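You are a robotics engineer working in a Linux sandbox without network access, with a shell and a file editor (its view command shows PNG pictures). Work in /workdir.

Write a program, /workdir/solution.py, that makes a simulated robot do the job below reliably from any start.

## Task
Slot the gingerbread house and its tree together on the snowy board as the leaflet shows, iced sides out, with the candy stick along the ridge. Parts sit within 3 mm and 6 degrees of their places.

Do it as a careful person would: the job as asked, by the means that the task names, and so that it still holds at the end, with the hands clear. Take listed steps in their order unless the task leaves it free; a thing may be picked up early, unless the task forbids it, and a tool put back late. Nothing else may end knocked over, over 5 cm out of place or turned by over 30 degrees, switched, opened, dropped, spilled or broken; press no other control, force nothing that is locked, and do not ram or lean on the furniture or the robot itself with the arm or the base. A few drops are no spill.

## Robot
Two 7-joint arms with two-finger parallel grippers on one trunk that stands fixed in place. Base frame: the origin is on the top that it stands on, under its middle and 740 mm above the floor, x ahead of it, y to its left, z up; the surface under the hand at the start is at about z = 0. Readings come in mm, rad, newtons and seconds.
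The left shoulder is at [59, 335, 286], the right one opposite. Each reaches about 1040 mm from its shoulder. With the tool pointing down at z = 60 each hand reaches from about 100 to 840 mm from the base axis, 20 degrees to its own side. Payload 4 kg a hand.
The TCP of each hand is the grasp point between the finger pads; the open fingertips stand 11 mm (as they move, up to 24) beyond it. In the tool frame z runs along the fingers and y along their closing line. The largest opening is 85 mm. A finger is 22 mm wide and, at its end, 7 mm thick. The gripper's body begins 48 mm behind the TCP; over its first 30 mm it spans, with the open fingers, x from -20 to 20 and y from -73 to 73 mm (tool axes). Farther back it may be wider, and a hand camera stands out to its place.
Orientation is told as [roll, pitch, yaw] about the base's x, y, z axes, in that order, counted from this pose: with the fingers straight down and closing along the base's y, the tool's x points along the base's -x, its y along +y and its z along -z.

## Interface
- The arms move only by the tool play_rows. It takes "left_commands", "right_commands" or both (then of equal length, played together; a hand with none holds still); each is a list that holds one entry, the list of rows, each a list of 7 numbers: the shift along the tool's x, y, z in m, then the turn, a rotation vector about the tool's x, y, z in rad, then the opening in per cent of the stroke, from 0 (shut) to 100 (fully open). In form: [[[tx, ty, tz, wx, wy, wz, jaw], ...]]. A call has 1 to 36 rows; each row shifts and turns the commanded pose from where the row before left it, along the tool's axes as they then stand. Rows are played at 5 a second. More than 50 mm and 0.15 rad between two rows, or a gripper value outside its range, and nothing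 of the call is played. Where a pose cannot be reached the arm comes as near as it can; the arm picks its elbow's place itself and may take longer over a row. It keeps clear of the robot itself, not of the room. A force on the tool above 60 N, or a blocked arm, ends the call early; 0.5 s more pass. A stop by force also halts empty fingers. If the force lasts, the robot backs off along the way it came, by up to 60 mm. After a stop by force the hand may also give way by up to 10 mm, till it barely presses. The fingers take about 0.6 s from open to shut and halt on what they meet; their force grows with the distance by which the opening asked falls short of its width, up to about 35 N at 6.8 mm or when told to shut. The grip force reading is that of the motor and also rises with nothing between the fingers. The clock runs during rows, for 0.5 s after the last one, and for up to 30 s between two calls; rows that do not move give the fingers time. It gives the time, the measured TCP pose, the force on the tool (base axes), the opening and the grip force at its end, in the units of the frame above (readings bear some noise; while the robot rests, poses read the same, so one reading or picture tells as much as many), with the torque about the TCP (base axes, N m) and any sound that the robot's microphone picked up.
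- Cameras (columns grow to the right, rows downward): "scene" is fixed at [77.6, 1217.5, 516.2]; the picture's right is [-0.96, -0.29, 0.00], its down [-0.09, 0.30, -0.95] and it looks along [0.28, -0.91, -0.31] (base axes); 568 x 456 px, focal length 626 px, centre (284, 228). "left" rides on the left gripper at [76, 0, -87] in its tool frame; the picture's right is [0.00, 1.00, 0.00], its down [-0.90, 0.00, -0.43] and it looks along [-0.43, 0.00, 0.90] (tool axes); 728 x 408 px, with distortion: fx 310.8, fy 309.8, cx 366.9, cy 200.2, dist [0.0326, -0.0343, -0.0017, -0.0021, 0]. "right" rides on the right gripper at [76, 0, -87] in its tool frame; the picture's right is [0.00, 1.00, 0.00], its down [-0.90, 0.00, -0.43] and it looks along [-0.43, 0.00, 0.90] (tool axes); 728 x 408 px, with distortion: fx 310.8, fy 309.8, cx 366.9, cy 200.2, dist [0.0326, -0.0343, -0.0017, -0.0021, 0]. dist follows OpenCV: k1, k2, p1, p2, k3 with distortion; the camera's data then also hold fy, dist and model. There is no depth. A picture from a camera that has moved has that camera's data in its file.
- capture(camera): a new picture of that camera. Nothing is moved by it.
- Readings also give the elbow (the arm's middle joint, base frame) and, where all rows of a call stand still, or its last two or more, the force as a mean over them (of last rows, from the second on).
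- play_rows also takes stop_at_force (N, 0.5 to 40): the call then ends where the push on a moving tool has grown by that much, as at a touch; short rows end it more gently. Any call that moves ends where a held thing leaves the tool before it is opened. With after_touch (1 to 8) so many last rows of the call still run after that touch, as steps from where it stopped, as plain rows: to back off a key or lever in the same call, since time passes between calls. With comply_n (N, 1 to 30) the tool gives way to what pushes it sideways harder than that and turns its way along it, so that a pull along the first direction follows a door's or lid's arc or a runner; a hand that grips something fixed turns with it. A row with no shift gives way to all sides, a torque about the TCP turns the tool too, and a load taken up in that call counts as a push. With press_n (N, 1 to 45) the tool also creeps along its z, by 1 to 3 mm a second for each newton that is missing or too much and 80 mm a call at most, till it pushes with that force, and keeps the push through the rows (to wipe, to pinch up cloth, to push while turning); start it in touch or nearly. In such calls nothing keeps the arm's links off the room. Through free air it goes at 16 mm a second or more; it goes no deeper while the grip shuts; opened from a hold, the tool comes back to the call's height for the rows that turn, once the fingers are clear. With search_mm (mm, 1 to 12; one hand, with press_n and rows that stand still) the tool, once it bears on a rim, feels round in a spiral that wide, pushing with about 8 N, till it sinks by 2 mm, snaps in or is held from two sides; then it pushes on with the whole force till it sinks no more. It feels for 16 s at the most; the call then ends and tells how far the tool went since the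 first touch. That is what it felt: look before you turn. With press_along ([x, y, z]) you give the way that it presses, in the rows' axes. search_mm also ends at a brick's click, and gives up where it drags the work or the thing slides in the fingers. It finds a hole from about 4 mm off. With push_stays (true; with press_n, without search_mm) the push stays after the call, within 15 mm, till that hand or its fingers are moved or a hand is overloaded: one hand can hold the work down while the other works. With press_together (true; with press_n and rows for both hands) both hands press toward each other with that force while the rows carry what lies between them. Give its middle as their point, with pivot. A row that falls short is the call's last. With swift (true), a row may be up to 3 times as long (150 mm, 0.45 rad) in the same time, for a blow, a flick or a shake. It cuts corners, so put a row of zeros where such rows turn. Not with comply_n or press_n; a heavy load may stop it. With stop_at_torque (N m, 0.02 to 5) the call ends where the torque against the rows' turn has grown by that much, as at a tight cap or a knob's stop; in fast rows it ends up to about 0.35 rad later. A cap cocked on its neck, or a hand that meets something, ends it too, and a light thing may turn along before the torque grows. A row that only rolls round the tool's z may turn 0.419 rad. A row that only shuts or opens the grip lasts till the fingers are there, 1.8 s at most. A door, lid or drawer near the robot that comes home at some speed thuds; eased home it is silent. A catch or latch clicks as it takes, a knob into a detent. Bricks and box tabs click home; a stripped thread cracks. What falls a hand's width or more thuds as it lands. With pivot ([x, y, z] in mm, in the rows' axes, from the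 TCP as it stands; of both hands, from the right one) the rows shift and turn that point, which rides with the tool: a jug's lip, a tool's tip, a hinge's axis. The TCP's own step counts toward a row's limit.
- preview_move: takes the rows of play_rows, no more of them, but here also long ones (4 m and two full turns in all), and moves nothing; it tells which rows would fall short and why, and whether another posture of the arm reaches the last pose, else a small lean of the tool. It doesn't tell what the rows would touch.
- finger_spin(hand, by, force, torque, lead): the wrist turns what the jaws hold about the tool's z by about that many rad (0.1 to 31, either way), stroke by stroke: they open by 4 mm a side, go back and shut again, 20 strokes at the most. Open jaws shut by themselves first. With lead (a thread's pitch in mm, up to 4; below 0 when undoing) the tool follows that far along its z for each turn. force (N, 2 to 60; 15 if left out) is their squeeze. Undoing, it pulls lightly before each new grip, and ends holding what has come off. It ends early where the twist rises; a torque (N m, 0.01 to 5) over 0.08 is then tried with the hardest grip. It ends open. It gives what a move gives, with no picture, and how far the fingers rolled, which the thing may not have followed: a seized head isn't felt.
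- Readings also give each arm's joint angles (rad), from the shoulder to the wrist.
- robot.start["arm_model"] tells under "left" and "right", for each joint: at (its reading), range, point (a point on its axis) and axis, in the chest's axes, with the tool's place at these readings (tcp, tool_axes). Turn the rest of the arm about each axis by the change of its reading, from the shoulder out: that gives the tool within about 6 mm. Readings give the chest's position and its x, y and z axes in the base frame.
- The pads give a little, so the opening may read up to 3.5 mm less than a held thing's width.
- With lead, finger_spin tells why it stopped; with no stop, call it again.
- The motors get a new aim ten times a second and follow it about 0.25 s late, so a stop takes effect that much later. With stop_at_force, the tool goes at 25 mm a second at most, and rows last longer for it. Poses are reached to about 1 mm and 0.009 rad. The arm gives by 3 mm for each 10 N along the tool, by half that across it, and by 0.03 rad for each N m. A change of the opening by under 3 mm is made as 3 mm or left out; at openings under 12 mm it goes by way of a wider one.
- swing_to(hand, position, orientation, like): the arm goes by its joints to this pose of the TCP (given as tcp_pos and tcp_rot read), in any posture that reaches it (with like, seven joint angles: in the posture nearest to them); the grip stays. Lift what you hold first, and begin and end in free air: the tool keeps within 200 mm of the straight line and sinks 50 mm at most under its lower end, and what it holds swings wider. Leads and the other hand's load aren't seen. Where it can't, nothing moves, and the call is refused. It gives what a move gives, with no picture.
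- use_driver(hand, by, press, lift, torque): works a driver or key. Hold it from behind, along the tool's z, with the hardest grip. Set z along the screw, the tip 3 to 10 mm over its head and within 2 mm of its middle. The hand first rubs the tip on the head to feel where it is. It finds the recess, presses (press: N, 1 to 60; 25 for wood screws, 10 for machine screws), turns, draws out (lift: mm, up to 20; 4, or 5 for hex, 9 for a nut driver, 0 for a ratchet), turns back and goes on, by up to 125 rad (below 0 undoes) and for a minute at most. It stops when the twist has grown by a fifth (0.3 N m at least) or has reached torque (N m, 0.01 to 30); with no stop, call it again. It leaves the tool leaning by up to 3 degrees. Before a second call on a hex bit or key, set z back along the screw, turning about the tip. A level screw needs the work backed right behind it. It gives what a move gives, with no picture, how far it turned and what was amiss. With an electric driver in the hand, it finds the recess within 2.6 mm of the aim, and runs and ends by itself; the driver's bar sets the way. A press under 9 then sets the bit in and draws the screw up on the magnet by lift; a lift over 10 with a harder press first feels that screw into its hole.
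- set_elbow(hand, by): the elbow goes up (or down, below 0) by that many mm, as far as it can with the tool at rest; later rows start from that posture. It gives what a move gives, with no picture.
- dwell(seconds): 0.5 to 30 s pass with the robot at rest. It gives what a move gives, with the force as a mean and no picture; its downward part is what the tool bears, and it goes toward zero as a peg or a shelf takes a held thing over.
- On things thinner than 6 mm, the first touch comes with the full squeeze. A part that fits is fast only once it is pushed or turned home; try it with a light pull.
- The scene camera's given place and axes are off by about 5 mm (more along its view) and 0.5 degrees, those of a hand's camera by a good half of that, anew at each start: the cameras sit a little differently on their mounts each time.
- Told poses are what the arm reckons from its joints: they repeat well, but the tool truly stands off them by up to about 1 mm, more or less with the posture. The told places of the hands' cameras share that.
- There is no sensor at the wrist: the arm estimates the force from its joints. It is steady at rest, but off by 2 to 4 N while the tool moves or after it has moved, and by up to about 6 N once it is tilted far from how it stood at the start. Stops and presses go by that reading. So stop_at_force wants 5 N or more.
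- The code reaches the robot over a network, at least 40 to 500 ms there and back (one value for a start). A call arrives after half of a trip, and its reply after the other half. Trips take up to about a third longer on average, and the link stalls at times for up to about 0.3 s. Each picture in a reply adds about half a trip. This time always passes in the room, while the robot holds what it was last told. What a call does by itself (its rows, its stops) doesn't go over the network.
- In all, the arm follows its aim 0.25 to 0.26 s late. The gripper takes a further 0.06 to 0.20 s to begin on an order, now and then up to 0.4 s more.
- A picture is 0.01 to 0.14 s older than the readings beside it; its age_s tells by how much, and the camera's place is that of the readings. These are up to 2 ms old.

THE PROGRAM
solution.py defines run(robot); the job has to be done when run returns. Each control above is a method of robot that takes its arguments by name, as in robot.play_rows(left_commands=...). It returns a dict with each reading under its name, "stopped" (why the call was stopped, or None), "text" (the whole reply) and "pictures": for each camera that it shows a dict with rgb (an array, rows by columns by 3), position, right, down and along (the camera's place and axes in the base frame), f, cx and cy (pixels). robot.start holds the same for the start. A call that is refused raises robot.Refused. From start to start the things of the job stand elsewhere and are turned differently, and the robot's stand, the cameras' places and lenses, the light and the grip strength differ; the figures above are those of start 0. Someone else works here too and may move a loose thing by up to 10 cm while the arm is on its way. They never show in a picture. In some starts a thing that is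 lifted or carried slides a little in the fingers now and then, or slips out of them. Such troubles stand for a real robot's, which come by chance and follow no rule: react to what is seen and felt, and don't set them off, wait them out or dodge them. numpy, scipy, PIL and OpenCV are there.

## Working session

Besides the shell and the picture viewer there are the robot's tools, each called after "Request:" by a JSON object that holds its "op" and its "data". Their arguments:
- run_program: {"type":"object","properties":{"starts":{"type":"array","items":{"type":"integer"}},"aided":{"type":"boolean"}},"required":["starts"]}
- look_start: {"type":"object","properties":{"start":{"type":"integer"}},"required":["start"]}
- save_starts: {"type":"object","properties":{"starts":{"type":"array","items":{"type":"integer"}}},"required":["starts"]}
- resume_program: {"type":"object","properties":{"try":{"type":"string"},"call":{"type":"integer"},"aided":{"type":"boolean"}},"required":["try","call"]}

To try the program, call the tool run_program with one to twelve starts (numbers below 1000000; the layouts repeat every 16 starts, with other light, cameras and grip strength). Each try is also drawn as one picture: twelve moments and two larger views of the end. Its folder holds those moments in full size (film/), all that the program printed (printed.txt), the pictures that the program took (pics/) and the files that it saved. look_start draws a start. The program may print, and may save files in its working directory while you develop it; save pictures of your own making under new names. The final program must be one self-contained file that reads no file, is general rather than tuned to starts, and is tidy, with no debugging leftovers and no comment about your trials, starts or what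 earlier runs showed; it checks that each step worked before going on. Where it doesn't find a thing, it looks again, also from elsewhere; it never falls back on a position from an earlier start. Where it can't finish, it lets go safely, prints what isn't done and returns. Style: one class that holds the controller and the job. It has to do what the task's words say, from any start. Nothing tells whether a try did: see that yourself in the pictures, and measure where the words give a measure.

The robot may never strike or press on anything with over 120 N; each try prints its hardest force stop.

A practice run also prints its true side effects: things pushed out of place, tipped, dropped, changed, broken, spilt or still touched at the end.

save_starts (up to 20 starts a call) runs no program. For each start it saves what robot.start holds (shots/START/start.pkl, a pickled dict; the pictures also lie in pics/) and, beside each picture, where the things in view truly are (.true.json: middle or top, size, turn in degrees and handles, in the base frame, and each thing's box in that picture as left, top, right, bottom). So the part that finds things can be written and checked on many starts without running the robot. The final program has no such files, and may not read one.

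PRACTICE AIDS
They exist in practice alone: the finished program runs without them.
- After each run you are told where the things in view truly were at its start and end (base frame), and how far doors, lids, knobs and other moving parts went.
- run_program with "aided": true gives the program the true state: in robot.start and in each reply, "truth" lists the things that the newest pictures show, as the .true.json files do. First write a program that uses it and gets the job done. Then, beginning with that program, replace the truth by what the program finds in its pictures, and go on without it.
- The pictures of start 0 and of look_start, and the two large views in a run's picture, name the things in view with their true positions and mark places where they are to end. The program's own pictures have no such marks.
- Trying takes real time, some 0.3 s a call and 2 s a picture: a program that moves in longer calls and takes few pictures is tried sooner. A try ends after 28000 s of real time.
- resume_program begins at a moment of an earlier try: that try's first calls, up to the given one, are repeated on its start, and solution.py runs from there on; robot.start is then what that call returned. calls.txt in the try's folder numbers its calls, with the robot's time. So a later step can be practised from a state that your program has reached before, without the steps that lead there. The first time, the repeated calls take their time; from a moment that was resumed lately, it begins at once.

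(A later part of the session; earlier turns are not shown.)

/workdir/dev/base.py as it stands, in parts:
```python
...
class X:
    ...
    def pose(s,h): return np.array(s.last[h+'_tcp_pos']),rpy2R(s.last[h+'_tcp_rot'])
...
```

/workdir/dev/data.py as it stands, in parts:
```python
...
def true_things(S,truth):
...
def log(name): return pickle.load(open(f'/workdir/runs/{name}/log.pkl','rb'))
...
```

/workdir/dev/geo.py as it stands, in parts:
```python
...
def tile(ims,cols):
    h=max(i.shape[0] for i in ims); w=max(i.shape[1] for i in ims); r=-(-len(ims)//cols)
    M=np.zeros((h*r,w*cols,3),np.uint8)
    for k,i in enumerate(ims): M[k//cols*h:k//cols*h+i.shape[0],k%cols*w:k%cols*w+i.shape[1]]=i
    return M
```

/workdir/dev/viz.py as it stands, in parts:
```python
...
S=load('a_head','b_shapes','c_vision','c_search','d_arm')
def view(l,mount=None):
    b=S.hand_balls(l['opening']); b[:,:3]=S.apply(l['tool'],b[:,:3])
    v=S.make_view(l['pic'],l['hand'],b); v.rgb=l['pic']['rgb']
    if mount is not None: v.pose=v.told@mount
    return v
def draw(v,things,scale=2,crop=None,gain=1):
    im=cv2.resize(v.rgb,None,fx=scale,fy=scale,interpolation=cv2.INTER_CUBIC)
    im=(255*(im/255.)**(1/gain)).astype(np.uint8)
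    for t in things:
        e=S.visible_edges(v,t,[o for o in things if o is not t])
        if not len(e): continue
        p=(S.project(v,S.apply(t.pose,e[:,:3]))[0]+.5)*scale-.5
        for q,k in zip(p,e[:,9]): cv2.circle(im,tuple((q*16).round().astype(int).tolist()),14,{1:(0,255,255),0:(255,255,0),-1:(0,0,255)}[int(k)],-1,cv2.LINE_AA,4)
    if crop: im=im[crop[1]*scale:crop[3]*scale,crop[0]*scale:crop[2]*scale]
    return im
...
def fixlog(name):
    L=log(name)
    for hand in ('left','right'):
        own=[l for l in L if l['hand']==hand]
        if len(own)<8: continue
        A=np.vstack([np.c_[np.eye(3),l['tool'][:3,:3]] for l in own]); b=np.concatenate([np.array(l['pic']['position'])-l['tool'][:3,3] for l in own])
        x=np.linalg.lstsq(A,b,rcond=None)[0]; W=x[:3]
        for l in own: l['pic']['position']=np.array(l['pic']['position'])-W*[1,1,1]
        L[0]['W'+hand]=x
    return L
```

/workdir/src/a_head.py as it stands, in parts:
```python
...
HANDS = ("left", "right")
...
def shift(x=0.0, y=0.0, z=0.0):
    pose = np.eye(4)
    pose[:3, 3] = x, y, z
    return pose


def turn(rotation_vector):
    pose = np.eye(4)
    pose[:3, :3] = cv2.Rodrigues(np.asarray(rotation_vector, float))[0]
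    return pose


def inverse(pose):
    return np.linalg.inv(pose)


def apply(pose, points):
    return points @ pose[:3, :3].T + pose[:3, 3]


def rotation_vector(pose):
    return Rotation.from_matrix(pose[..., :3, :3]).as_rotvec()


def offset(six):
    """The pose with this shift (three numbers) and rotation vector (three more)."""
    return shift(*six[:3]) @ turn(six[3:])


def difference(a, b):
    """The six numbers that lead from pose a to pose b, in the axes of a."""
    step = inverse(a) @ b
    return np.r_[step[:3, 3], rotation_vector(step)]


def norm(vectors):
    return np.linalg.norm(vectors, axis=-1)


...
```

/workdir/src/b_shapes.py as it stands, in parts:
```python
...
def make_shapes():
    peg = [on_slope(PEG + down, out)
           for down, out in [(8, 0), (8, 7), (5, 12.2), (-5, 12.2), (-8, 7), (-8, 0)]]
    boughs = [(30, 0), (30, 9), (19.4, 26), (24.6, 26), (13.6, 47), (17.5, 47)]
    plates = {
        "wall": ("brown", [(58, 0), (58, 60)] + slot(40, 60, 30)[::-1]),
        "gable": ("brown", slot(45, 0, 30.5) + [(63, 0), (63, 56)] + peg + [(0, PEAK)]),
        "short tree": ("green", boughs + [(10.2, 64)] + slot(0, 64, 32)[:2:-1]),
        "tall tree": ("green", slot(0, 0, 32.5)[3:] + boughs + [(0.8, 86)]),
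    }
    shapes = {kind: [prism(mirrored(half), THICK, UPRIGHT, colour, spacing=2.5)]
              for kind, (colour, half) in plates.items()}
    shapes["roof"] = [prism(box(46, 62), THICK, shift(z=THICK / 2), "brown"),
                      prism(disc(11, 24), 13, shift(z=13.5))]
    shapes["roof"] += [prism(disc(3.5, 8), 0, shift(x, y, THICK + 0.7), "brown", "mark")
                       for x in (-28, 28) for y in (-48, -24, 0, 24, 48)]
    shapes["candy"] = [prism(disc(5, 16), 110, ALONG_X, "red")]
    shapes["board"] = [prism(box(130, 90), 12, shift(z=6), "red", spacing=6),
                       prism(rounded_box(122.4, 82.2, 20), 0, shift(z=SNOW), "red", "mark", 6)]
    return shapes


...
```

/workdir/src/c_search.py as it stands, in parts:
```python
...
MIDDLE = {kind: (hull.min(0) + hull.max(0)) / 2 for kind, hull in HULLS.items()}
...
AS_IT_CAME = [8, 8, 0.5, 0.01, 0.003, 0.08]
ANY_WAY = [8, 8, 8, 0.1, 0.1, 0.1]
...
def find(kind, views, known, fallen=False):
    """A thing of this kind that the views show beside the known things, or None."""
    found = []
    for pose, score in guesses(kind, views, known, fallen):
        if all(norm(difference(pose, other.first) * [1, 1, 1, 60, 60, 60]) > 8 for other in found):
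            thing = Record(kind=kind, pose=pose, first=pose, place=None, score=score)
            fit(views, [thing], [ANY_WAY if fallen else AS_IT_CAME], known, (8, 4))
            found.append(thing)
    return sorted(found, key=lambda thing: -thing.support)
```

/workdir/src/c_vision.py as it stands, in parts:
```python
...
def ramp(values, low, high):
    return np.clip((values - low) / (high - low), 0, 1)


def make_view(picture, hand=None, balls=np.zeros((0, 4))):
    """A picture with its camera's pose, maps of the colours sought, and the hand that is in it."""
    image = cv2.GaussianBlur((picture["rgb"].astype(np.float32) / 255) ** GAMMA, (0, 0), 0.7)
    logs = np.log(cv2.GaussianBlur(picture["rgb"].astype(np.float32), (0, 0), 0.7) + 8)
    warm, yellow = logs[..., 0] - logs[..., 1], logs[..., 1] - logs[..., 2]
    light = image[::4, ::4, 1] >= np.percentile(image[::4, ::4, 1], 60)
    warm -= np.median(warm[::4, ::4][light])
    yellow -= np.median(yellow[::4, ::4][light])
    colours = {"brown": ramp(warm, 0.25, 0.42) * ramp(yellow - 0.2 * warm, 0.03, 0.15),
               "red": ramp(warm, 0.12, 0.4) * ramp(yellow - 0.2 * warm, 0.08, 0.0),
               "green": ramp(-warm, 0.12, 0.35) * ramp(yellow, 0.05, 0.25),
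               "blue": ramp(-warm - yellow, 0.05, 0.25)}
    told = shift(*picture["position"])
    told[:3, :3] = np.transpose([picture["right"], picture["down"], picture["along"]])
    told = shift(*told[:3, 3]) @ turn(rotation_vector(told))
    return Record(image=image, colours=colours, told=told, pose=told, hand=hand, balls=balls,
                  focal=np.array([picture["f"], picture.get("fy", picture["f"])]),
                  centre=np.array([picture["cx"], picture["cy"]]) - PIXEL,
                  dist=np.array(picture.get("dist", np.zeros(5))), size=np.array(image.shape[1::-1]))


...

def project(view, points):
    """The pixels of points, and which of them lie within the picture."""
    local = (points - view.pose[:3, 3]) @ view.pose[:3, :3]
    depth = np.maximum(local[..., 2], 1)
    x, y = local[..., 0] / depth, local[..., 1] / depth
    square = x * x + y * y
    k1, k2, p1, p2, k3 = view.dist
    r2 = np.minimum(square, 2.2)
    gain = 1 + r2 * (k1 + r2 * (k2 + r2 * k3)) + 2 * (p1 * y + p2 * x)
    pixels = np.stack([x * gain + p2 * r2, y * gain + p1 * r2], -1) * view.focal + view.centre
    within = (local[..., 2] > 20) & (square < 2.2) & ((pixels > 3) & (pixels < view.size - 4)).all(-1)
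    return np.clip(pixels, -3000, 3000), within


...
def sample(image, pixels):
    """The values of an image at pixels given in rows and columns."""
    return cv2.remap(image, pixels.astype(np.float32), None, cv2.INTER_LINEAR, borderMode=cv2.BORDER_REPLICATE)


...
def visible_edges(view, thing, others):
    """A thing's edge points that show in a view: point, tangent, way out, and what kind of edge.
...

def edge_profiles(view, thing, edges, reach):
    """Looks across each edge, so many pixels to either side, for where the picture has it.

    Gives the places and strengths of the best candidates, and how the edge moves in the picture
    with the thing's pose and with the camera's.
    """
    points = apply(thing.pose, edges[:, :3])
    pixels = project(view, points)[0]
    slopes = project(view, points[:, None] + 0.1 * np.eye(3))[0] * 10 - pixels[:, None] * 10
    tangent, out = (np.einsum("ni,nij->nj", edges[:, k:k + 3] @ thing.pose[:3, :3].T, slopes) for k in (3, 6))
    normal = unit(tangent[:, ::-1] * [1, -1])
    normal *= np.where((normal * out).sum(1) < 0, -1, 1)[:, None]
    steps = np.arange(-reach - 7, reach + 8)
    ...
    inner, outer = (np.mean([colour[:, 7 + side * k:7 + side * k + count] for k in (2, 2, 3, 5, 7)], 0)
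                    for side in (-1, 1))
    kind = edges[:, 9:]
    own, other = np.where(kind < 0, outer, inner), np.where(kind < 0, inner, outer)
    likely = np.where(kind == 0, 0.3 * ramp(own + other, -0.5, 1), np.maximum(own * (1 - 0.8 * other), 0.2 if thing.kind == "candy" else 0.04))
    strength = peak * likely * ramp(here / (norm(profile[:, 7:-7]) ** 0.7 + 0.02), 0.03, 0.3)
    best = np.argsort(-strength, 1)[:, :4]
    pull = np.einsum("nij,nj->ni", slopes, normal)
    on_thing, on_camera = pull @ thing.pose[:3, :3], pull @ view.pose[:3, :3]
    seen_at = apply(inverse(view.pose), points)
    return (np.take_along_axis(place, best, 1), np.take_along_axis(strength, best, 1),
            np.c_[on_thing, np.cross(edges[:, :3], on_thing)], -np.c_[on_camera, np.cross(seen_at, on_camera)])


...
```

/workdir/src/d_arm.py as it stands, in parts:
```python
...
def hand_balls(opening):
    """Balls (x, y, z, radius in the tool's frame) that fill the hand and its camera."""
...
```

Request:
{"op": "run_program", "data": {"starts": [3,7,9], "aided": true}}

```text
start 3: the program ran to its end; ended at 112 s after 86 calls; force stops 0; side effects: gh roof1 broken; picture: runs/008_start3/film.png
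truly, at the start (base frame, mm): snowy cake board middle [486.0, 28.0, 11.0], turned -62.0 degrees; gingerbread side wall middle [371.0, -173.0, 38.0], turned 45.0 degrees; gingerbread gable middle [262.0, -64.0, 62.0], turned 45.0 degrees; gingerbread roof middle [151.0, -153.0, 18.0], turned -131.0 degrees; short biscuit tree middle [318.0, -120.0, 40.0], turned 45.0 degrees; gingerbread side wall middle [704.0, 159.0, 38.0], turned 45.0 degrees; gingerbread gable middle [594.0, 269.0, 62.0], turned 45.0 degrees; gingerbread roof middle [778.0, 308.0, 18.0], turned 73.0 degrees; tall biscuit tree middle [651.0, 212.0, 51.0], turned 45.0 degrees; candy stick middle [686.0, 368.0, 25.0], turned 135.0 degrees; first gingerbread board middle [272.0, -159.0, 10.0], turned 45.0 degrees; gingerbread leaflet middle [275.0, 235.0, 133.0], turned 37.0 degrees
truly, at the end (base frame, mm): snowy cake board middle [486.0, 28.0, 11.0], turned -62.0 degrees; gingerbread side wall middle [371.0, -173.0, 38.0], turned 45.0 degrees; gingerbread gable middle [262.0, -64.0, 62.0], turned 45.0 degrees; gingerbread roof middle [151.0, -153.0, 18.0], turned -131.0 degrees; short biscuit tree middle [318.0, -120.0, 40.0], turned 45.0 degrees; gingerbread side wall middle [704.0, 159.0, 38.0], turned 45.0 degrees; gingerbread gable middle [594.0, 269.0, 62.0], turned 45.0 degrees; gingerbread roof middle [778.0, 308.0, 18.0], turned 74.0 degrees; tall biscuit tree middle [651.0, 212.0, 51.0], turned 45.0 degrees; candy stick middle [686.0, 368.0, 25.0], turned 135.0 degrees; second gingerbread board middle [689.0, 258.0, 12.0], turned 45.0 degrees; gingerbread leaflet middle [275.0, 235.0, 133.0], turned 37.0 degrees
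0.0 unwound left [280.8, 599.7, 311.4] q[-1.21, 0.13, -0.36, 1.72, 0.04, 1.3, -2.3] f[0.0, 0.0, 0.0] o85.2  []
0.0 unwound right [444.0, -119.0, 332.9] q[0.12, 0.36, -0.56, 1.39, 0.19, 1.44, 2.47] f[0.0, 0.0, 0.0] o85.2  []
10.3 survey left [299.6, 200.1, 344.7] q[-0.5, 0.19, -1.05, 1.66, 0.03, 1.61, 2.58] f[-1.1, 1.2, 1.1] o85.2  []
10.3 survey right [300.4, -199.6, 345.2] q[-0.11, 0.12, -0.57, 1.66, -0.04, 1.61, 2.69] f[0.7, 1.6, -0.2] o85.2  []
12.4 survey left [520.1, 200.3, 345.3] q[-0.17, 0.61, -0.88, 1.09, 0.41, 1.71, 2.54] f[-0.6, -0.5, -0.8] o85.2  []
12.4 survey right [520.3, -200.0, 343.9] q[-0.01, 0.52, -0.51, 1.11, 0.21, 1.65, 2.7] f[0.4, 0.8, 2.0] o85.2  []
roof asked 21 (1.6, 21.1, 0.1) 21.1 0.0
roof asked 20.5 (1.6, 21.1, 0.8) 21.1 2.1
roof asked 20 (1.6, 20.9, 2.9) 20.9 3.0
roof asked 19.5 (1.6, 20.9, 3.3) 20.9 3.2
roof asked 19 (1.5, 20.4, 3.5) 18.5 35.9
roof asked 18 (1.6, 18.5, 0.9) 18.5 0.8
wall asked 6.5 (1.4, 6.7, 0.7) 6.7 1.3
wall asked 6 (1.4, 6.7, 3.6) 6.7 3.9
wall asked 5.5 (1.3, 6.7, 4.6) 6.7 4.7
wall asked 5 (1.1, 6.7, 5.2) 6.7 4.8
wall asked 4 (1.0, 6.5, 12.2) 6.5 12.2
wall asked 3 (1.3, 6.5, 15.3) 6.5 15.1
candy asked 9.5 (1.3, 10.1, 0.1) 10.1 0.0
candy asked 9 (1.1, 9.6, 5.4) 9.6 5.5
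candy asked 8 (1.0, 9.6, 23.6) 9.6 23.3
candy asked 7 (1.3, 9.6, 25.1) 9.6 25.4
candy asked 5 (1.3, 9.6, 27.1) 9.6 26.9

start 7: the program ran to its end; ended at 116 s after 85 calls; force stops 0; side effects: none; picture: runs/008_start7/film.png
truly, at the start (base frame, mm): snowy cake board middle [511.0, -18.0, 11.0], turned 127.0 degrees; gingerbread side wall middle [704.0, -159.0, 38.0], turned 135.0 degrees; gingerbread gable middle [594.0, -269.0, 62.0], turned 135.0 degrees; gingerbread roof middle [769.0, -281.0, 18.0], turned 135.0 degrees; short biscuit tree middle [651.0, -212.0, 40.0], turned 135.0 degrees; gingerbread side wall middle [371.0, 173.0, 38.0], turned 135.0 degrees; gingerbread gable middle [262.0, 64.0, 62.0], turned 135.0 degrees; gingerbread roof middle [235.0, 263.0, 18.0], turned -142.0 degrees; tall biscuit tree middle [318.0, 120.0, 51.0], turned 135.0 degrees; candy stick middle [163.0, 156.0, 25.0], turned -135.0 degrees; gingerbread leaflet middle [284.0, -241.0, 133.0], turned 135.0 degrees; second gingerbread board middle [272.0, 159.0, 12.0], turned 135.0 degrees; first gingerbread board middle [689.0, -258.0, 10.0], turned 135.0 degrees
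truly, at the end (base frame, mm): snowy cake board middle [511.0, -18.0, 11.0], turned 127.0 degrees; gingerbread side wall middle [704.0, -159.0, 38.0], turned 135.0 degrees; gingerbread gable middle [594.0, -269.0, 62.0], turned 135.0 degrees; gingerbread roof middle [769.0, -281.0, 18.0], turned 135.0 degrees; short biscuit tree middle [651.0, -212.0, 40.0], turned 135.0 degrees; gingerbread side wall middle [371.0, 173.0, 38.0], turned 135.0 degrees; gingerbread gable middle [262.0, 64.0, 62.0], turned 135.0 degrees; gingerbread roof middle [235.0, 263.0, 18.0], turned -142.0 degrees; tall biscuit tree middle [318.0, 120.0, 51.0], turned 135.0 degrees; candy stick middle [163.0, 156.0, 25.0], turned -135.0 degrees; second gingerbread board middle [272.0, 159.0, 12.0], turned 135.0 degrees; gingerbread leaflet middle [284.0, -241.0, 133.0], turned 135.0 degrees
0.0 unwound left [437.8, 140.9, 273.1] q[0.0, 0.38, -0.64, 1.59, 0.23, 1.25, 2.45] f[0.0, 0.0, 0.0] o85.2  []
0.0 unwound right [402.7, -222.6, 294.8] q[-0.3, 0.21, -0.72, 1.73, 0.14, 1.26, 2.68] f[0.0, 0.0, 0.0] o85.2  []
1.9 survey left [299.3, 200.8, 345.4] q[-0.21, 0.12, -0.67, 1.66, -0.04, 1.61, 2.68] f[0.5, -1.0, -1.5] o85.2  []
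1.9 survey right [299.9, -200.2, 345.6] q[-0.28, 0.14, -0.76, 1.66, -0.02, 1.61, 2.66] f[-0.8, -0.1, -0.4] o85.2  []
5.1 survey left [520.0, 200.0, 344.1] q[-0.06, 0.54, -0.6, 1.11, 0.25, 1.66, 2.67] f[0.1, 0.5, -2.2] o85.2  []
5.1 survey right [520.3, -200.7, 344.4] q[-0.1, 0.55, -0.68, 1.11, 0.29, 1.66, 2.64] f[0.5, -1.1, 1.0] o85.2  []
roof asked 21 (1.8, 21.2, 0.2) 21.2 0.4
roof asked 20.5 (1.5, 21.2, 1.7) 21.2 1.4
roof asked 20 (1.6, 21.2, 1.5) 20.7 2.1
roof asked 19.5 (1.5, 20.7, 1.8) 20.7 1.8
roof asked 19 (1.8, 20.7, 3.4) 20.7 3.7
roof asked 18 (1.9, 20.7, 3.9) 20.7 4.1
wall asked 6.5 (1.6, 6.8, 0.8) 6.8 0.8
wall asked 6 (1.2, 6.8, 1.8) 6.8 1.8
wall asked 5.5 (1.2, 6.8, 2.1) 6.8 2.3
wall asked 5 (1.4, 6.5, 17.3) 6.5 17.4
wall asked 4 (1.5, 6.8, 5.0) 6.8 4.9
wall asked 3 (1.4, 6.5, 7.4) 6.8 6.7
candy asked 9.5 (1.5, 10.0, 0.0) 10.0 0.0
candy asked 9 (1.1, 9.5, 2.3) 9.5 2.1
candy asked 8 (1.2, 9.5, 4.7) 9.5 4.7
candy asked 7 (1.4, 9.5, 4.5) 9.5 4.9
candy asked 5 (5.8, 9.5, 9.0) 9.5 9.1

start 9: the program ran to its end; ended at 114 s after 87 calls; force stops 0; side effects: none; picture: runs/008_start9/film.png
truly, at the start (base frame, mm): snowy cake board middle [484.0, -46.0, 11.0], turned 135.0 degrees; gingerbread side wall middle [702.0, -166.0, 38.0], turned 130.0 degrees; gingerbread gable middle [584.0, -266.0, 62.0], turned 130.0 degrees; gingerbread roof middle [756.0, -293.0, 18.0], turned 130.0 degrees; short biscuit tree middle [645.0, -214.0, 40.0], turned 130.0 degrees; gingerbread side wall middle [377.0, 186.0, 38.0], turned 138.0 degrees; gingerbread gable middle [272.0, 72.0, 62.0], turned 138.0 degrees; gingerbread roof middle [215.0, 240.0, 18.0], turned 41.0 degrees; tall biscuit tree middle [326.0, 131.0, 51.0], turned 138.0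 degrees; candy stick middle [169.0, 159.0, 25.0], turned -132.0 degrees; gingerbread leaflet middle [279.0, -220.0, 133.0], turned 134.0 degrees; second gingerbread board middle [279.0, 168.0, 12.0], turned 138.0 degrees; first gingerbread board middle [680.0, -264.0, 10.0], turned 130.0 degrees
truly, at the end (base frame, mm): snowy cake board middle [484.0, -46.0, 11.0], turned 135.0 degrees; gingerbread side wall middle [703.0, -166.0, 38.0], turned 130.0 degrees; gingerbread gable middle [584.0, -266.0, 62.0], turned 130.0 degrees; gingerbread roof middle [757.0, -294.0, 18.0], turned 129.0 degrees; short biscuit tree middle [645.0, -214.0, 40.0], turned 130.0 degrees; gingerbread side wall middle [377.0, 186.0, 38.0], turned 138.0 degrees; gingerbread gable middle [272.0, 72.0, 62.0], turned 138.0 degrees; gingerbread roof middle [215.0, 241.0, 18.0], turned 41.0 degrees; tall biscuit tree middle [326.0, 131.0, 51.0], turned 138.0 degrees; candy stick middle [170.0, 159.0, 25.0], turned -132.0 degrees; second gingerbread board middle [279.0, 168.0, 12.0], turned 138.0 degrees; gingerbread leaflet middle [279.0, -220.0, 133.0], turned 134.0 degrees
0.0 unwound left [446.7, 110.1, 266.0] q[0.14, 0.42, -0.55, 1.53, 0.22, 1.25, 2.42] f[0.0, 0.0, 0.0] o85.2  []
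9.9 unwound right [471.4, -271.0, 404.8] q[-0.61, 0.58, -1.47, 1.24, 0.59, 1.79, 2.46] f[1.5, -0.3, 0.7] o85.2  []
11.8 survey left [300.3, 200.4, 345.5] q[-0.12, 0.12, -0.57, 1.66, -0.05, 1.61, 2.7] f[-0.1, -0.7, -0.1] o85.2  []
11.8 survey right [300.1, -200.1, 345.1] q[-0.68, 0.48, -1.57, 1.65, 0.27, 1.66, 2.2] f[1.3, 0.2, 1.5] o85.2  []
14.2 survey left [520.4, 200.1, 344.7] q[-0.01, 0.52, -0.51, 1.11, 0.21, 1.65, 2.7] f[0.0, 1.0, -0.5] o85.2  []
14.2 survey right [519.8, -199.7, 345.0] q[-0.27, 0.74, -1.26, 1.1, 0.64, 1.79, 2.37] f[-1.6, 1.0, -1.2] o85.2  []
roof asked 21 (1.4, 21.2, 0.0) 21.2 0.3
roof asked 20.5 (1.4, 21.2, 2.0) 21.2 2.1
roof asked 20 (1.4, 20.8, 2.1) 20.8 2.2
roof asked 19.5 (1.7, 20.8, 2.6) 20.8 2.3
roof asked 19 (1.3, 20.8, 4.8) 20.8 4.5
roof asked 18 (1.7, 20.4, 6.3) 20.4 6.9
wall asked 6.5 (1.4, 6.8, 2.8) 6.8 2.9
wall asked 6 (1.4, 6.8, 2.7) 6.8 3.1
wall asked 5.5 (1.5, 6.8, 3.7) 6.8 3.6
wall asked 5 (1.1, 6.8, 3.5) 6.8 3.6
wall asked 4 (1.0, 6.8, 8.3) 6.8 8.7
wall asked 3 (1.4, 6.4, 25.4) 6.4 24.7
candy asked 9.5 (1.6, 10.0, 0.2) 10.0 0.0
candy asked 9 (1.3, 9.6, 4.3) 9.6 4.2
candy asked 8 (1.4, 9.6, 18.3) 9.6 18.8
candy asked 7 (1.5, 9.6, 18.2) 9.6 17.6
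candy asked 5 (1.2, 9.6, 18.2) 9.6 18.7
```

```bash
cd /workdir; cat > /tmp/v12.py <<'E'
import sys; sys.path.insert(0,'/workdir/dev')
from viz import *
for s in (3,7,9):
    L=[l for l in log(f'008_start{s}') if l['tag'].startswith('roof')]; ref=None; out=[]
    for l in L:
        v=view(l); T=[t for t in true_things(S,l['truth']) if t.kind=='roof']; t=min(T,key=lambda t:S.norm((t.pose-l['tool'])[:3,3]))
        if ref is None: S.fit([v],[t],[[4,4,4,.01,.01,.03]],reaches=(14,8,4)); ref=t.pose
        # spacing of the outer green sweets on the camera's side
        eye=S.apply(S.inverse(ref),v.pose[:3,3]); x=28*np.sign(eye[0]); ys=np.arange(-60,60,.1)
        P=S.apply(ref,np.stack([np.full((11,len(ys)),x)+np.linspace(-2,2,11)[:,None],np.tile(ys,(11,1)),np.full((11,len(ys)),8)],-1))
        g=S.sample(v.colours['green'],S.project(v,P)[0]).mean(0)
        c=[(g*ys)[m].sum()/g[m].sum() for m in (ys<-30,ys>30)]
        out.append((l['tag'][5:],l['opening'],c[1]-c[0]))
    print(s,' | '.join(f'{a} o{o} {w/out[0][2]:.3f}' for a,o,w in out))
E
python3 /tmp/v12.py
```

```text
3 before o30.5 1.000 | 21 o21.1 0.998 | after 21 o30.5 0.998 | 20.5 o21.1 0.984 | after 20.5 o30.0 1.003 | 20 o20.9 0.979 | after 20 o30.5 0.999 | 19.5 o20.9 0.975 | after 19.5 o30.5 0.999 | 19 o18.5 0.837 | after 19 o30.0 0.857 | 18 o18.5 0.853 | after 18 o30.0 0.857
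7 before o29.9 1.000 | 21 o21.2 1.002 | after 21 o30.4 1.002 | 20.5 o21.2 0.989 | after 20.5 o29.9 0.999 | 20 o20.7 0.984 | after 20 o29.9 1.000 | 19.5 o20.7 0.983 | after 19.5 o29.6 1.002 | 19 o20.7 0.973 | after 19 o30.4 1.001 | 18 o20.7 0.969 | after 18 o30.4 1.001
9 before o30.0 1.000 | 21 o21.2 0.998 | after 21 o30.4 0.998 | 20.5 o21.2 0.988 | after 20.5 o30.0 1.000 | 20 o20.8 0.984 | after 20 o29.6 0.995 | 19.5 o20.8 0.979 | after 19.5 o29.6 1.000 | 19 o20.8 0.972 | after 19 o30.4 0.994 | 18 o20.4 0.958 | after 18 o30.0 0.996
```

```bash
cd /workdir; python3 - <<'E'
s=open('src/c_vision.py').read()
a=s.index('def make_view'); b=s.index('def project')
s=s[:a]+'''def camera_pose(picture):
    told = shift(*picture["position"])
    told[:3, :3] = np.transpose([picture["right"], picture["down"], picture["along"]])
    return shift(*picture["position"]) @ turn(rotation_vector(told))


def make_view(picture, hand, tool, mount, opening):
    """A hand's picture with its camera's pose, maps of the colours sought, and the hand in it."""
    rgb = picture["rgb"].astype(np.float32)
    logs = np.log(cv2.GaussianBlur(rgb, (0, 0), 0.7) + 8)
    warm, yellow = logs[..., 0] - logs[..., 1], logs[..., 1] - logs[..., 2]
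    light = logs[::4, ::4, 1] >= np.percentile(logs[::4, ::4, 1], 60)
    warm -= np.median(warm[::4, ::4][light])
    yellow -= np.median(yellow[::4, ::4][light])
    colours = {"brown": ramp(warm, 0.25, 0.42) * ramp(yellow - 0.2 * warm, 0.03, 0.15),
               "red": ramp(warm, 0.12, 0.4) * ramp(yellow - 0.2 * warm, 0.08, 0.0),
               "green": ramp(-warm, 0.12, 0.35) * ramp(yellow, 0.05, 0.25),
               "blue": ramp(-warm - yellow, 0.05, 0.25)}
    balls = hand_balls(opening)
    return Record(image=cv2.GaussianBlur((rgb / 255) ** 1.5, (0, 0), 0.7), colours=colours, hand=hand,
                  tool=tool, pose=tool @ mount, balls=np.c_[apply(tool, balls[:, :3]), balls[:, 3]],
                  focal=np.array([picture["f"], picture["fy"]]), dist=np.array(picture["dist"]),
                  centre=np.array([picture["cx"], picture["cy"]]), size=np.array(rgb.shape[1::-1]))


'''+s[b:]
s=s.replace('''    with the thing's pose and with the camera's.''','''    with the thing's pose (about its middle) and with the camera's.''')
s=s.replace('''def edge_profiles(view, thing, edges, reach):''','''def edge_profiles(view, thing, edges, reach):''')
a=s.index('    on_thing, on_camera = pull'); 
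s=s[:a]+'''    return np.take_along_axis(place, best, 1), np.take_along_axis(strength, best, 1), points, pull


def leverage(frame, points, pull):
    """How edges at these points move in the picture as they are shifted and turned in a frame."""
    local = pull @ frame[:3, :3]
    return np.c_[local, np.cross(apply(inverse(frame), points), local)]


def fit(views, things, spread, others=(), reaches=(12, 5, 3), about=None, mounts=None):
    """Moves things, by about the spread at most, till their edges lie on those in the views.

    The spread holds in each thing's own frame, or in the frame it moves about.  If the mounts of
    the cameras are given, they are fitted too.  Each thing is left with the count of its outline
    points that show, and with its support: the share of them that the pictures have.
    """
    frames = [thing.pose if about is None else about for thing in things]
    steady = np.tile([3, 3, 4, 0.006, 0.006, 0.006], len(HANDS))
    stiffness = np.r_[np.tile(spread, len(things)), steady] ** -2.0
    scene = list(things) + [other for other in others if all(other is not thing for thing in things)]
    gone = np.zeros(len(stiffness))
    for thing in things:
        thing.shown, thing.support = 0, 0.0
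    for reach in reaches:
        blocks = []
        for index, thing in enumerate(things):
            for view in views:
                edges = visible_edges(view, thing, [other for other in scene if other is not thing])
                if len(edges):
                    place, strength, points, pull = edge_profiles(view, thing, edges, reach)
                    slope = np.zeros((len(edges), len(things) + len(HANDS), 6))
                    slope[:, index] = leverage(frames[index], points, pull)
                    if mounts:
                        slope[:, len(things) + HANDS.index(view.hand)] = -leverage(view.pose, points, pull)
                    blocks.append((place, strength, slope.reshape(len(edges), -1), np.where(edges[:, 9], index, -1)))
        if not blocks:
            return
        place, strength, slope, owner = map(np.concatenate, zip(*blocks))
        step = np.zeros(len(stiffness))
        for width in np.geomspace(reach / 2, max(0.7, reach / 8), 8):
            miss = place - (slope @ step)[:, None]
            belief = strength * np.exp(-0.5 * (miss / width) ** 2)
            weight = strength * belief / (belief.sum(1, keepdims=True) + 0.1) / (1 + width)
            normal = slope.T @ (slope * weight.sum(1)[:, None]) + np.diag(stiffness)
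            step += np.linalg.solve(normal, slope.T @ (weight * miss).sum(1) - stiffness * (gone + step))
        gone += step
        found = (ramp(strength, 0.05, 0.15) * (abs(place - (slope @ step)[:, None]) < 1.3)).max(1)
        moves = [offset(six) for six in step.reshape(-1, 6)]
        for index, thing in enumerate(things):
            thing.pose = frames[index] @ moves[index] @ inverse(frames[index]) @ thing.pose
            frames[index] = frames[index] @ moves[index]
            thing.shown = (owner == index).sum()
            thing.support = found[owner == index].sum() / max(thing.shown, 1)
        if mounts:
            for hand, move in zip(HANDS, moves[len(things):]):
                mounts[hand] = mounts[hand] @ move
            for view in views:
                view.pose = view.tool @ mounts[view.hand]
'''
s=s.replace('''    Gives the places and strengths of the best candidates, and how the edge moves in the picture
    with the thing's pose (about its middle) and with the camera's.''','''    Gives the places and strengths of the best candidates, the edges' points, and by how many
    pixels an edge moves when its point does.''')
open('src/c_vision.py','w').write(s)
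s=open('src/c_search.py').read()
s=s.replace('[ANY_WAY if fallen else AS_IT_CAME]','ANY_WAY if fallen else AS_IT_CAME')
open('src/c_search.py','w').write(s)
s=open('dev/viz.py').read()
a=s.index('def view'); b=s.index('def draw')
s=s[:a]+'''NOM=S.shift(76.3,0,-86.6); NOM[:3,:3]=np.transpose([[0,1,0],[-np.cos(.4455),0,-np.sin(.4455)],[-np.sin(.4455),0,np.cos(.4455)]])
def view(l,mount=None):
    v=S.make_view(l['pic'],l['hand'],l['tool'],NOM if mount is None else mount,l['opening']); v.rgb=l['pic']['rgb']; return v
'''+s[b:]
s=s.replace("        L[0]['W'+hand]=x","        for l in own: l['tool']=S.camera_pose(l['pic'])@S.inverse(NOM)")
open('dev/viz.py','w').write(s)
E
cat > /tmp/v13.py <<'E'
import sys; sys.path.insert(0,'/workdir/dev')
from viz import *
l=log('006_start5')[6]; print(S.difference(NOM,S.inverse(l['tool'])@S.camera_pose(l['pic'])).round(4).tolist())
M={}
for s in (1,3,5,6):
    L=fixlog(f'006_start{s}'); hand=L[4]['hand']; seen={}
    for l in L[:5]:
        for t in l['truth']: seen[(t['name'],tuple(t['centre']))]=t
    T=[t for t in true_things(S,seen.values()) if t.kind in('board','roof','tall tree','short tree')]
    V=[view(l) for l in L[:17] if l['hand']==hand and 'shut' not in l['tag']]; m={h:NOM for h in S.HANDS}
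    S.fit(V,T,[5,5,.2,.002,.002,.05],mounts=m,reaches=(14,8,4,3)); M[s]=m[hand]; print(s,S.difference(NOM,m[hand])*np.repeat([1,1/S.DEG],3))
    for i,l in enumerate(L):
        if 'carried' not in l['tag'] or l['opening']<2: continue
        kind=l['tag'][:-8]; l0=L[i-1]
        t0=min((t for t in true_things(S,l0['truth']) if t.kind==kind),key=lambda t:S.norm((t.pose-l0['tool'])[:3,3])); inh=S.inverse(l0['tool'])@t0.pose
        T=true_things(S,l['truth']); t=min((t for t in T if t.kind==kind),key=lambda t:S.norm((t.pose-l['tool'])[:3,3])); c=np.array(t.t['centre'])
        v=view(l,M[s]); others=[o for o in T if o is not t and o.t['tilt']<3]; R=[]
        for d in (0,6,12,-6):
            h=S.Record(kind=kind,pose=S.shift(z=-d)@l['tool']@inh)
            S.fit([v],[h],[2,1.5,3,.01,.03,.01],others,(8,4,3),about=l['tool']@S.shift(z=14))
            R.append(((S.apply(h.pose,S.MIDDLE[kind])-c)@l['tool'][:3,:3],h.support,h.shown,S.difference(l['tool'],h.pose@S.inverse(inh))[3:]/S.DEG))
        b=max(R,key=lambda r:r[1]); print('  ',kind,'err',b[0],'rot',b[3],b[2],[round(float(r[1]),2) for r in R],[round(float(r[0][2]),1) for r in R])
pickle.dump(M,open('/tmp/M.pkl','wb'))
E
python3 /tmp/v13.py
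```

```text
[1.6356, 0.4659, 0.8874, 0.0003, -0.0002, -0.0002]
1 [-3.88 -1.06 -1.67  0.11  0.33 -0.27]
   wall err [-0.44  0.15  0.24] rot [-0.25 -0.1  -0.36] 96 [0.77, 0.73, 0.48, 0.75] [0.2, 4.6, 14.3, -0.1]
   wall err [-0.77 -0.01  4.04] rot [-0.11  1.21  0.01] 108 [0.73, 0.74, 0.73, 0.71] [-0.4, 4.0, 6.2, -0.7]
   gable err [-0.82 -0.22 -2.35] rot [-1.02  0.14 -0.27] 85 [0.77, 0.78, 0.76, 0.78] [0.1, 7.0, 12.8, -2.3]
   roof err [-3.72  0.55 11.62] rot [ 0.12  0.03 -0.01] 190 [0.31, 0.67, 0.67, 0.29] [3.0, 11.6, 11.6, 1.1]
   roof err [-4.81  0.47 12.76] rot [-0.05 -0.15 -0.22] 184 [0.39, 0.74, 0.74, 0.24] [7.5, 12.8, 12.8, 0.1]
   candy err [-0.51  0.33  0.32] rot [-0.    1.21 -0.49] 67 [0.66, 0.63, 0.36, 0.47] [0.3, 2.4, 13.7, -5.8]
   short tree err [-2.67  0.96  6.45] rot [ 0.27 -0.63 -0.57] 75 [0.67, 0.7, 0.77, 0.7] [-2.4, 0.6, 6.4, -9.2]
   tall tree err [ 1.14 -0.31 -2.35] rot [-0.22 -0.08  0.21] 89 [0.78, 0.76, 0.76, 0.68] [-2.4, -0.1, 5.7, -10.6]
3 [ 3.68 -0.75 -0.41 -0.32 -0.23  0.12]
   wall err [-0.89 -1.12 17.59] rot [ 1.04 -0.8   0.07] 77 [0.67, 0.7, 0.71, 0.71] [-0.9, 10.1, 17.6, -1.3]
   wall err [-3.98 -0.39 11.59] rot [ 0.84  0.22 -0.42] 79 [0.63, 0.56, 0.54, 0.55] [11.6, 13.9, 17.0, -0.8]
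   gable err [-1.42 -1.7  17.67] rot [-0.16 -0.26  0.37] 69 [0.48, 0.42, 0.62, 0.48] [-2.0, 12.6, 17.7, -2.2]
   gable err [-0.78  0.42 10.49] rot [ 0.04 -0.29 -0.45] 70 [0.6, 0.44, 0.66, 0.62] [-1.9, -1.3, 10.5, -2.3]
   roof err [-4.69  0.5  13.42] rot [ 0.06 -2.06 -0.59] 188 [0.18, 0.17, 0.22, 0.17] [1.1, 5.2, 13.4, -2.4]
   roof err [-1.99 -1.    7.68] rot [-0.23  0.32  0.29] 193 [0.23, 0.22, 0.23, 0.2] [4.8, 5.6, 7.7, -2.5]
   candy err [ 0.31 -0.59  0.09] rot [-0.01  0.39  0.11] 75 [0.74, 0.72, 0.7, 0.6] [0.1, 7.3, 11.3, -3.2]
   short tree err [-1.73  0.17  6.18] rot [ 0.53 -0.83  0.27] 64 [0.7, 0.73, 0.63, 0.63] [1.5, 6.2, 12.4, -1.3]
   tall tree err [-3.21 -0.87 14.08] rot [ 0.98 -1.88  0.23] 86 [0.7, 0.73, 0.77, 0.66] [1.4, 8.2, 14.1, -0.6]
5 [ 0.98 -1.62 -3.47 -0.13 -0.01 -0.32]
   wall err [-3.17  0.45  9.69] rot [ 0.09  1.87 -0.05] 82 [0.72, 0.79, 0.67, 0.72] [7.1, 9.7, 14.0, 6.0]
   wall err [-3.81 -0.38 17.28] rot [0.17 1.68 0.03] 83 [0.57, 0.69, 0.63, 0.54] [9.1, 17.3, 18.6, 7.5]
   gable err [-0.52  0.34  9.66] rot [ 0.44 -0.27  0.08] 71 [0.51, 0.66, 0.64, 0.47] [-1.1, 9.7, 13.5, -1.4]
   gable err [-0.18  1.11 -0.77] rot [-0.14 -0.01  0.07] 73 [0.72, 0.61, 0.58, 0.61] [-0.8, 6.0, 10.2, -1.1]
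   roof err [-1.63  0.14  4.16] rot [ 1.12 -2.8   0.43] 160 [0.61, 0.58, 0.58, 0.46] [4.2, 5.6, 7.5, 1.5]
   roof err [-2.22 -0.22  6.53] rot [ 0.18 -0.01 -0.01] 178 [0.82, 0.83, 0.83, 0.84] [6.5, 6.6, 6.6, 6.5]
   candy err [-2.11 -0.34  3.59] rot [ 0.11 -0.57 -0.36] 82 [0.54, 0.54, 0.41, 0.44] [2.4, 3.6, 13.9, -3.7]
   short tree err [-0.61  0.68  5.03] rot [ 0.18 -1.2  -0.04] 72 [0.66, 0.68, 0.67, 0.63] [0.4, 5.0, 6.9, -4.0]
   tall tree err [-0.02  0.44 -0.02] rot [-0.09  0.25  0.02] 72 [0.5, 0.46, 0.46, 0.47] [-0.0, 5.5, 10.7, -3.3]
6 [ 2.2  -1.46 -2.28 -0.48  0.33 -0.04]
   wall err [-1.3   0.52  8.19] rot [-0.58  0.92  0.01] 99 [0.71, 0.75, 0.67, 0.72] [6.7, 8.2, 10.8, 4.5]
   wall err [-1.2   0.37  1.89] rot [0.25 0.32 0.04] 80 [0.76, 0.8, 0.69, 0.8] [0.1, 6.9, 10.2, 1.9]
   gable err [-2.48  0.09 16.74] rot [ 0.19 -0.04 -0.39] 68 [0.57, 0.62, 0.74, 0.71] [-1.2, 11.9, 16.7, -1.6]
   gable err [-1.85  0.08 17.92] rot [ 0.38 -0.55 -0.76] 70 [0.58, 0.49, 0.61, 0.51] [1.1, 12.8, 17.9, -4.7]
   roof err [-12.79  -0.04  12.96] rot [ 0.   -1.32 -0.4 ] 155 [0.38, 0.38, 0.44, 0.38] [1.5, 2.0, 13.0, 0.8]
   roof err [-3.99  0.66 12.39] rot [-0.04 -0.25  0.06] 184 [0.33, 0.72, 0.73, 0.28] [3.3, 12.4, 12.4, 0.1]
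   candy err [-0.11 -0.17  6.1 ] rot [-0.01 -0.08  0.15] 64 [0.25, 0.31, 0.31, 0.17] [-1.1, 6.1, 12.2, -6.7]
   short tree err [-1.47 -0.35  1.97] rot [ 0.24 -0.06 -0.05] 73 [0.74, 0.72, 0.63, 0.62] [2.0, 6.3, 12.6, -2.3]
   tall tree err [-2.6   0.21 12.25] rot [ 0.11 -1.57 -0.3 ] 84 [0.72, 0.77, 0.77, 0.6] [1.9, 7.1, 12.3, -2.3]
```

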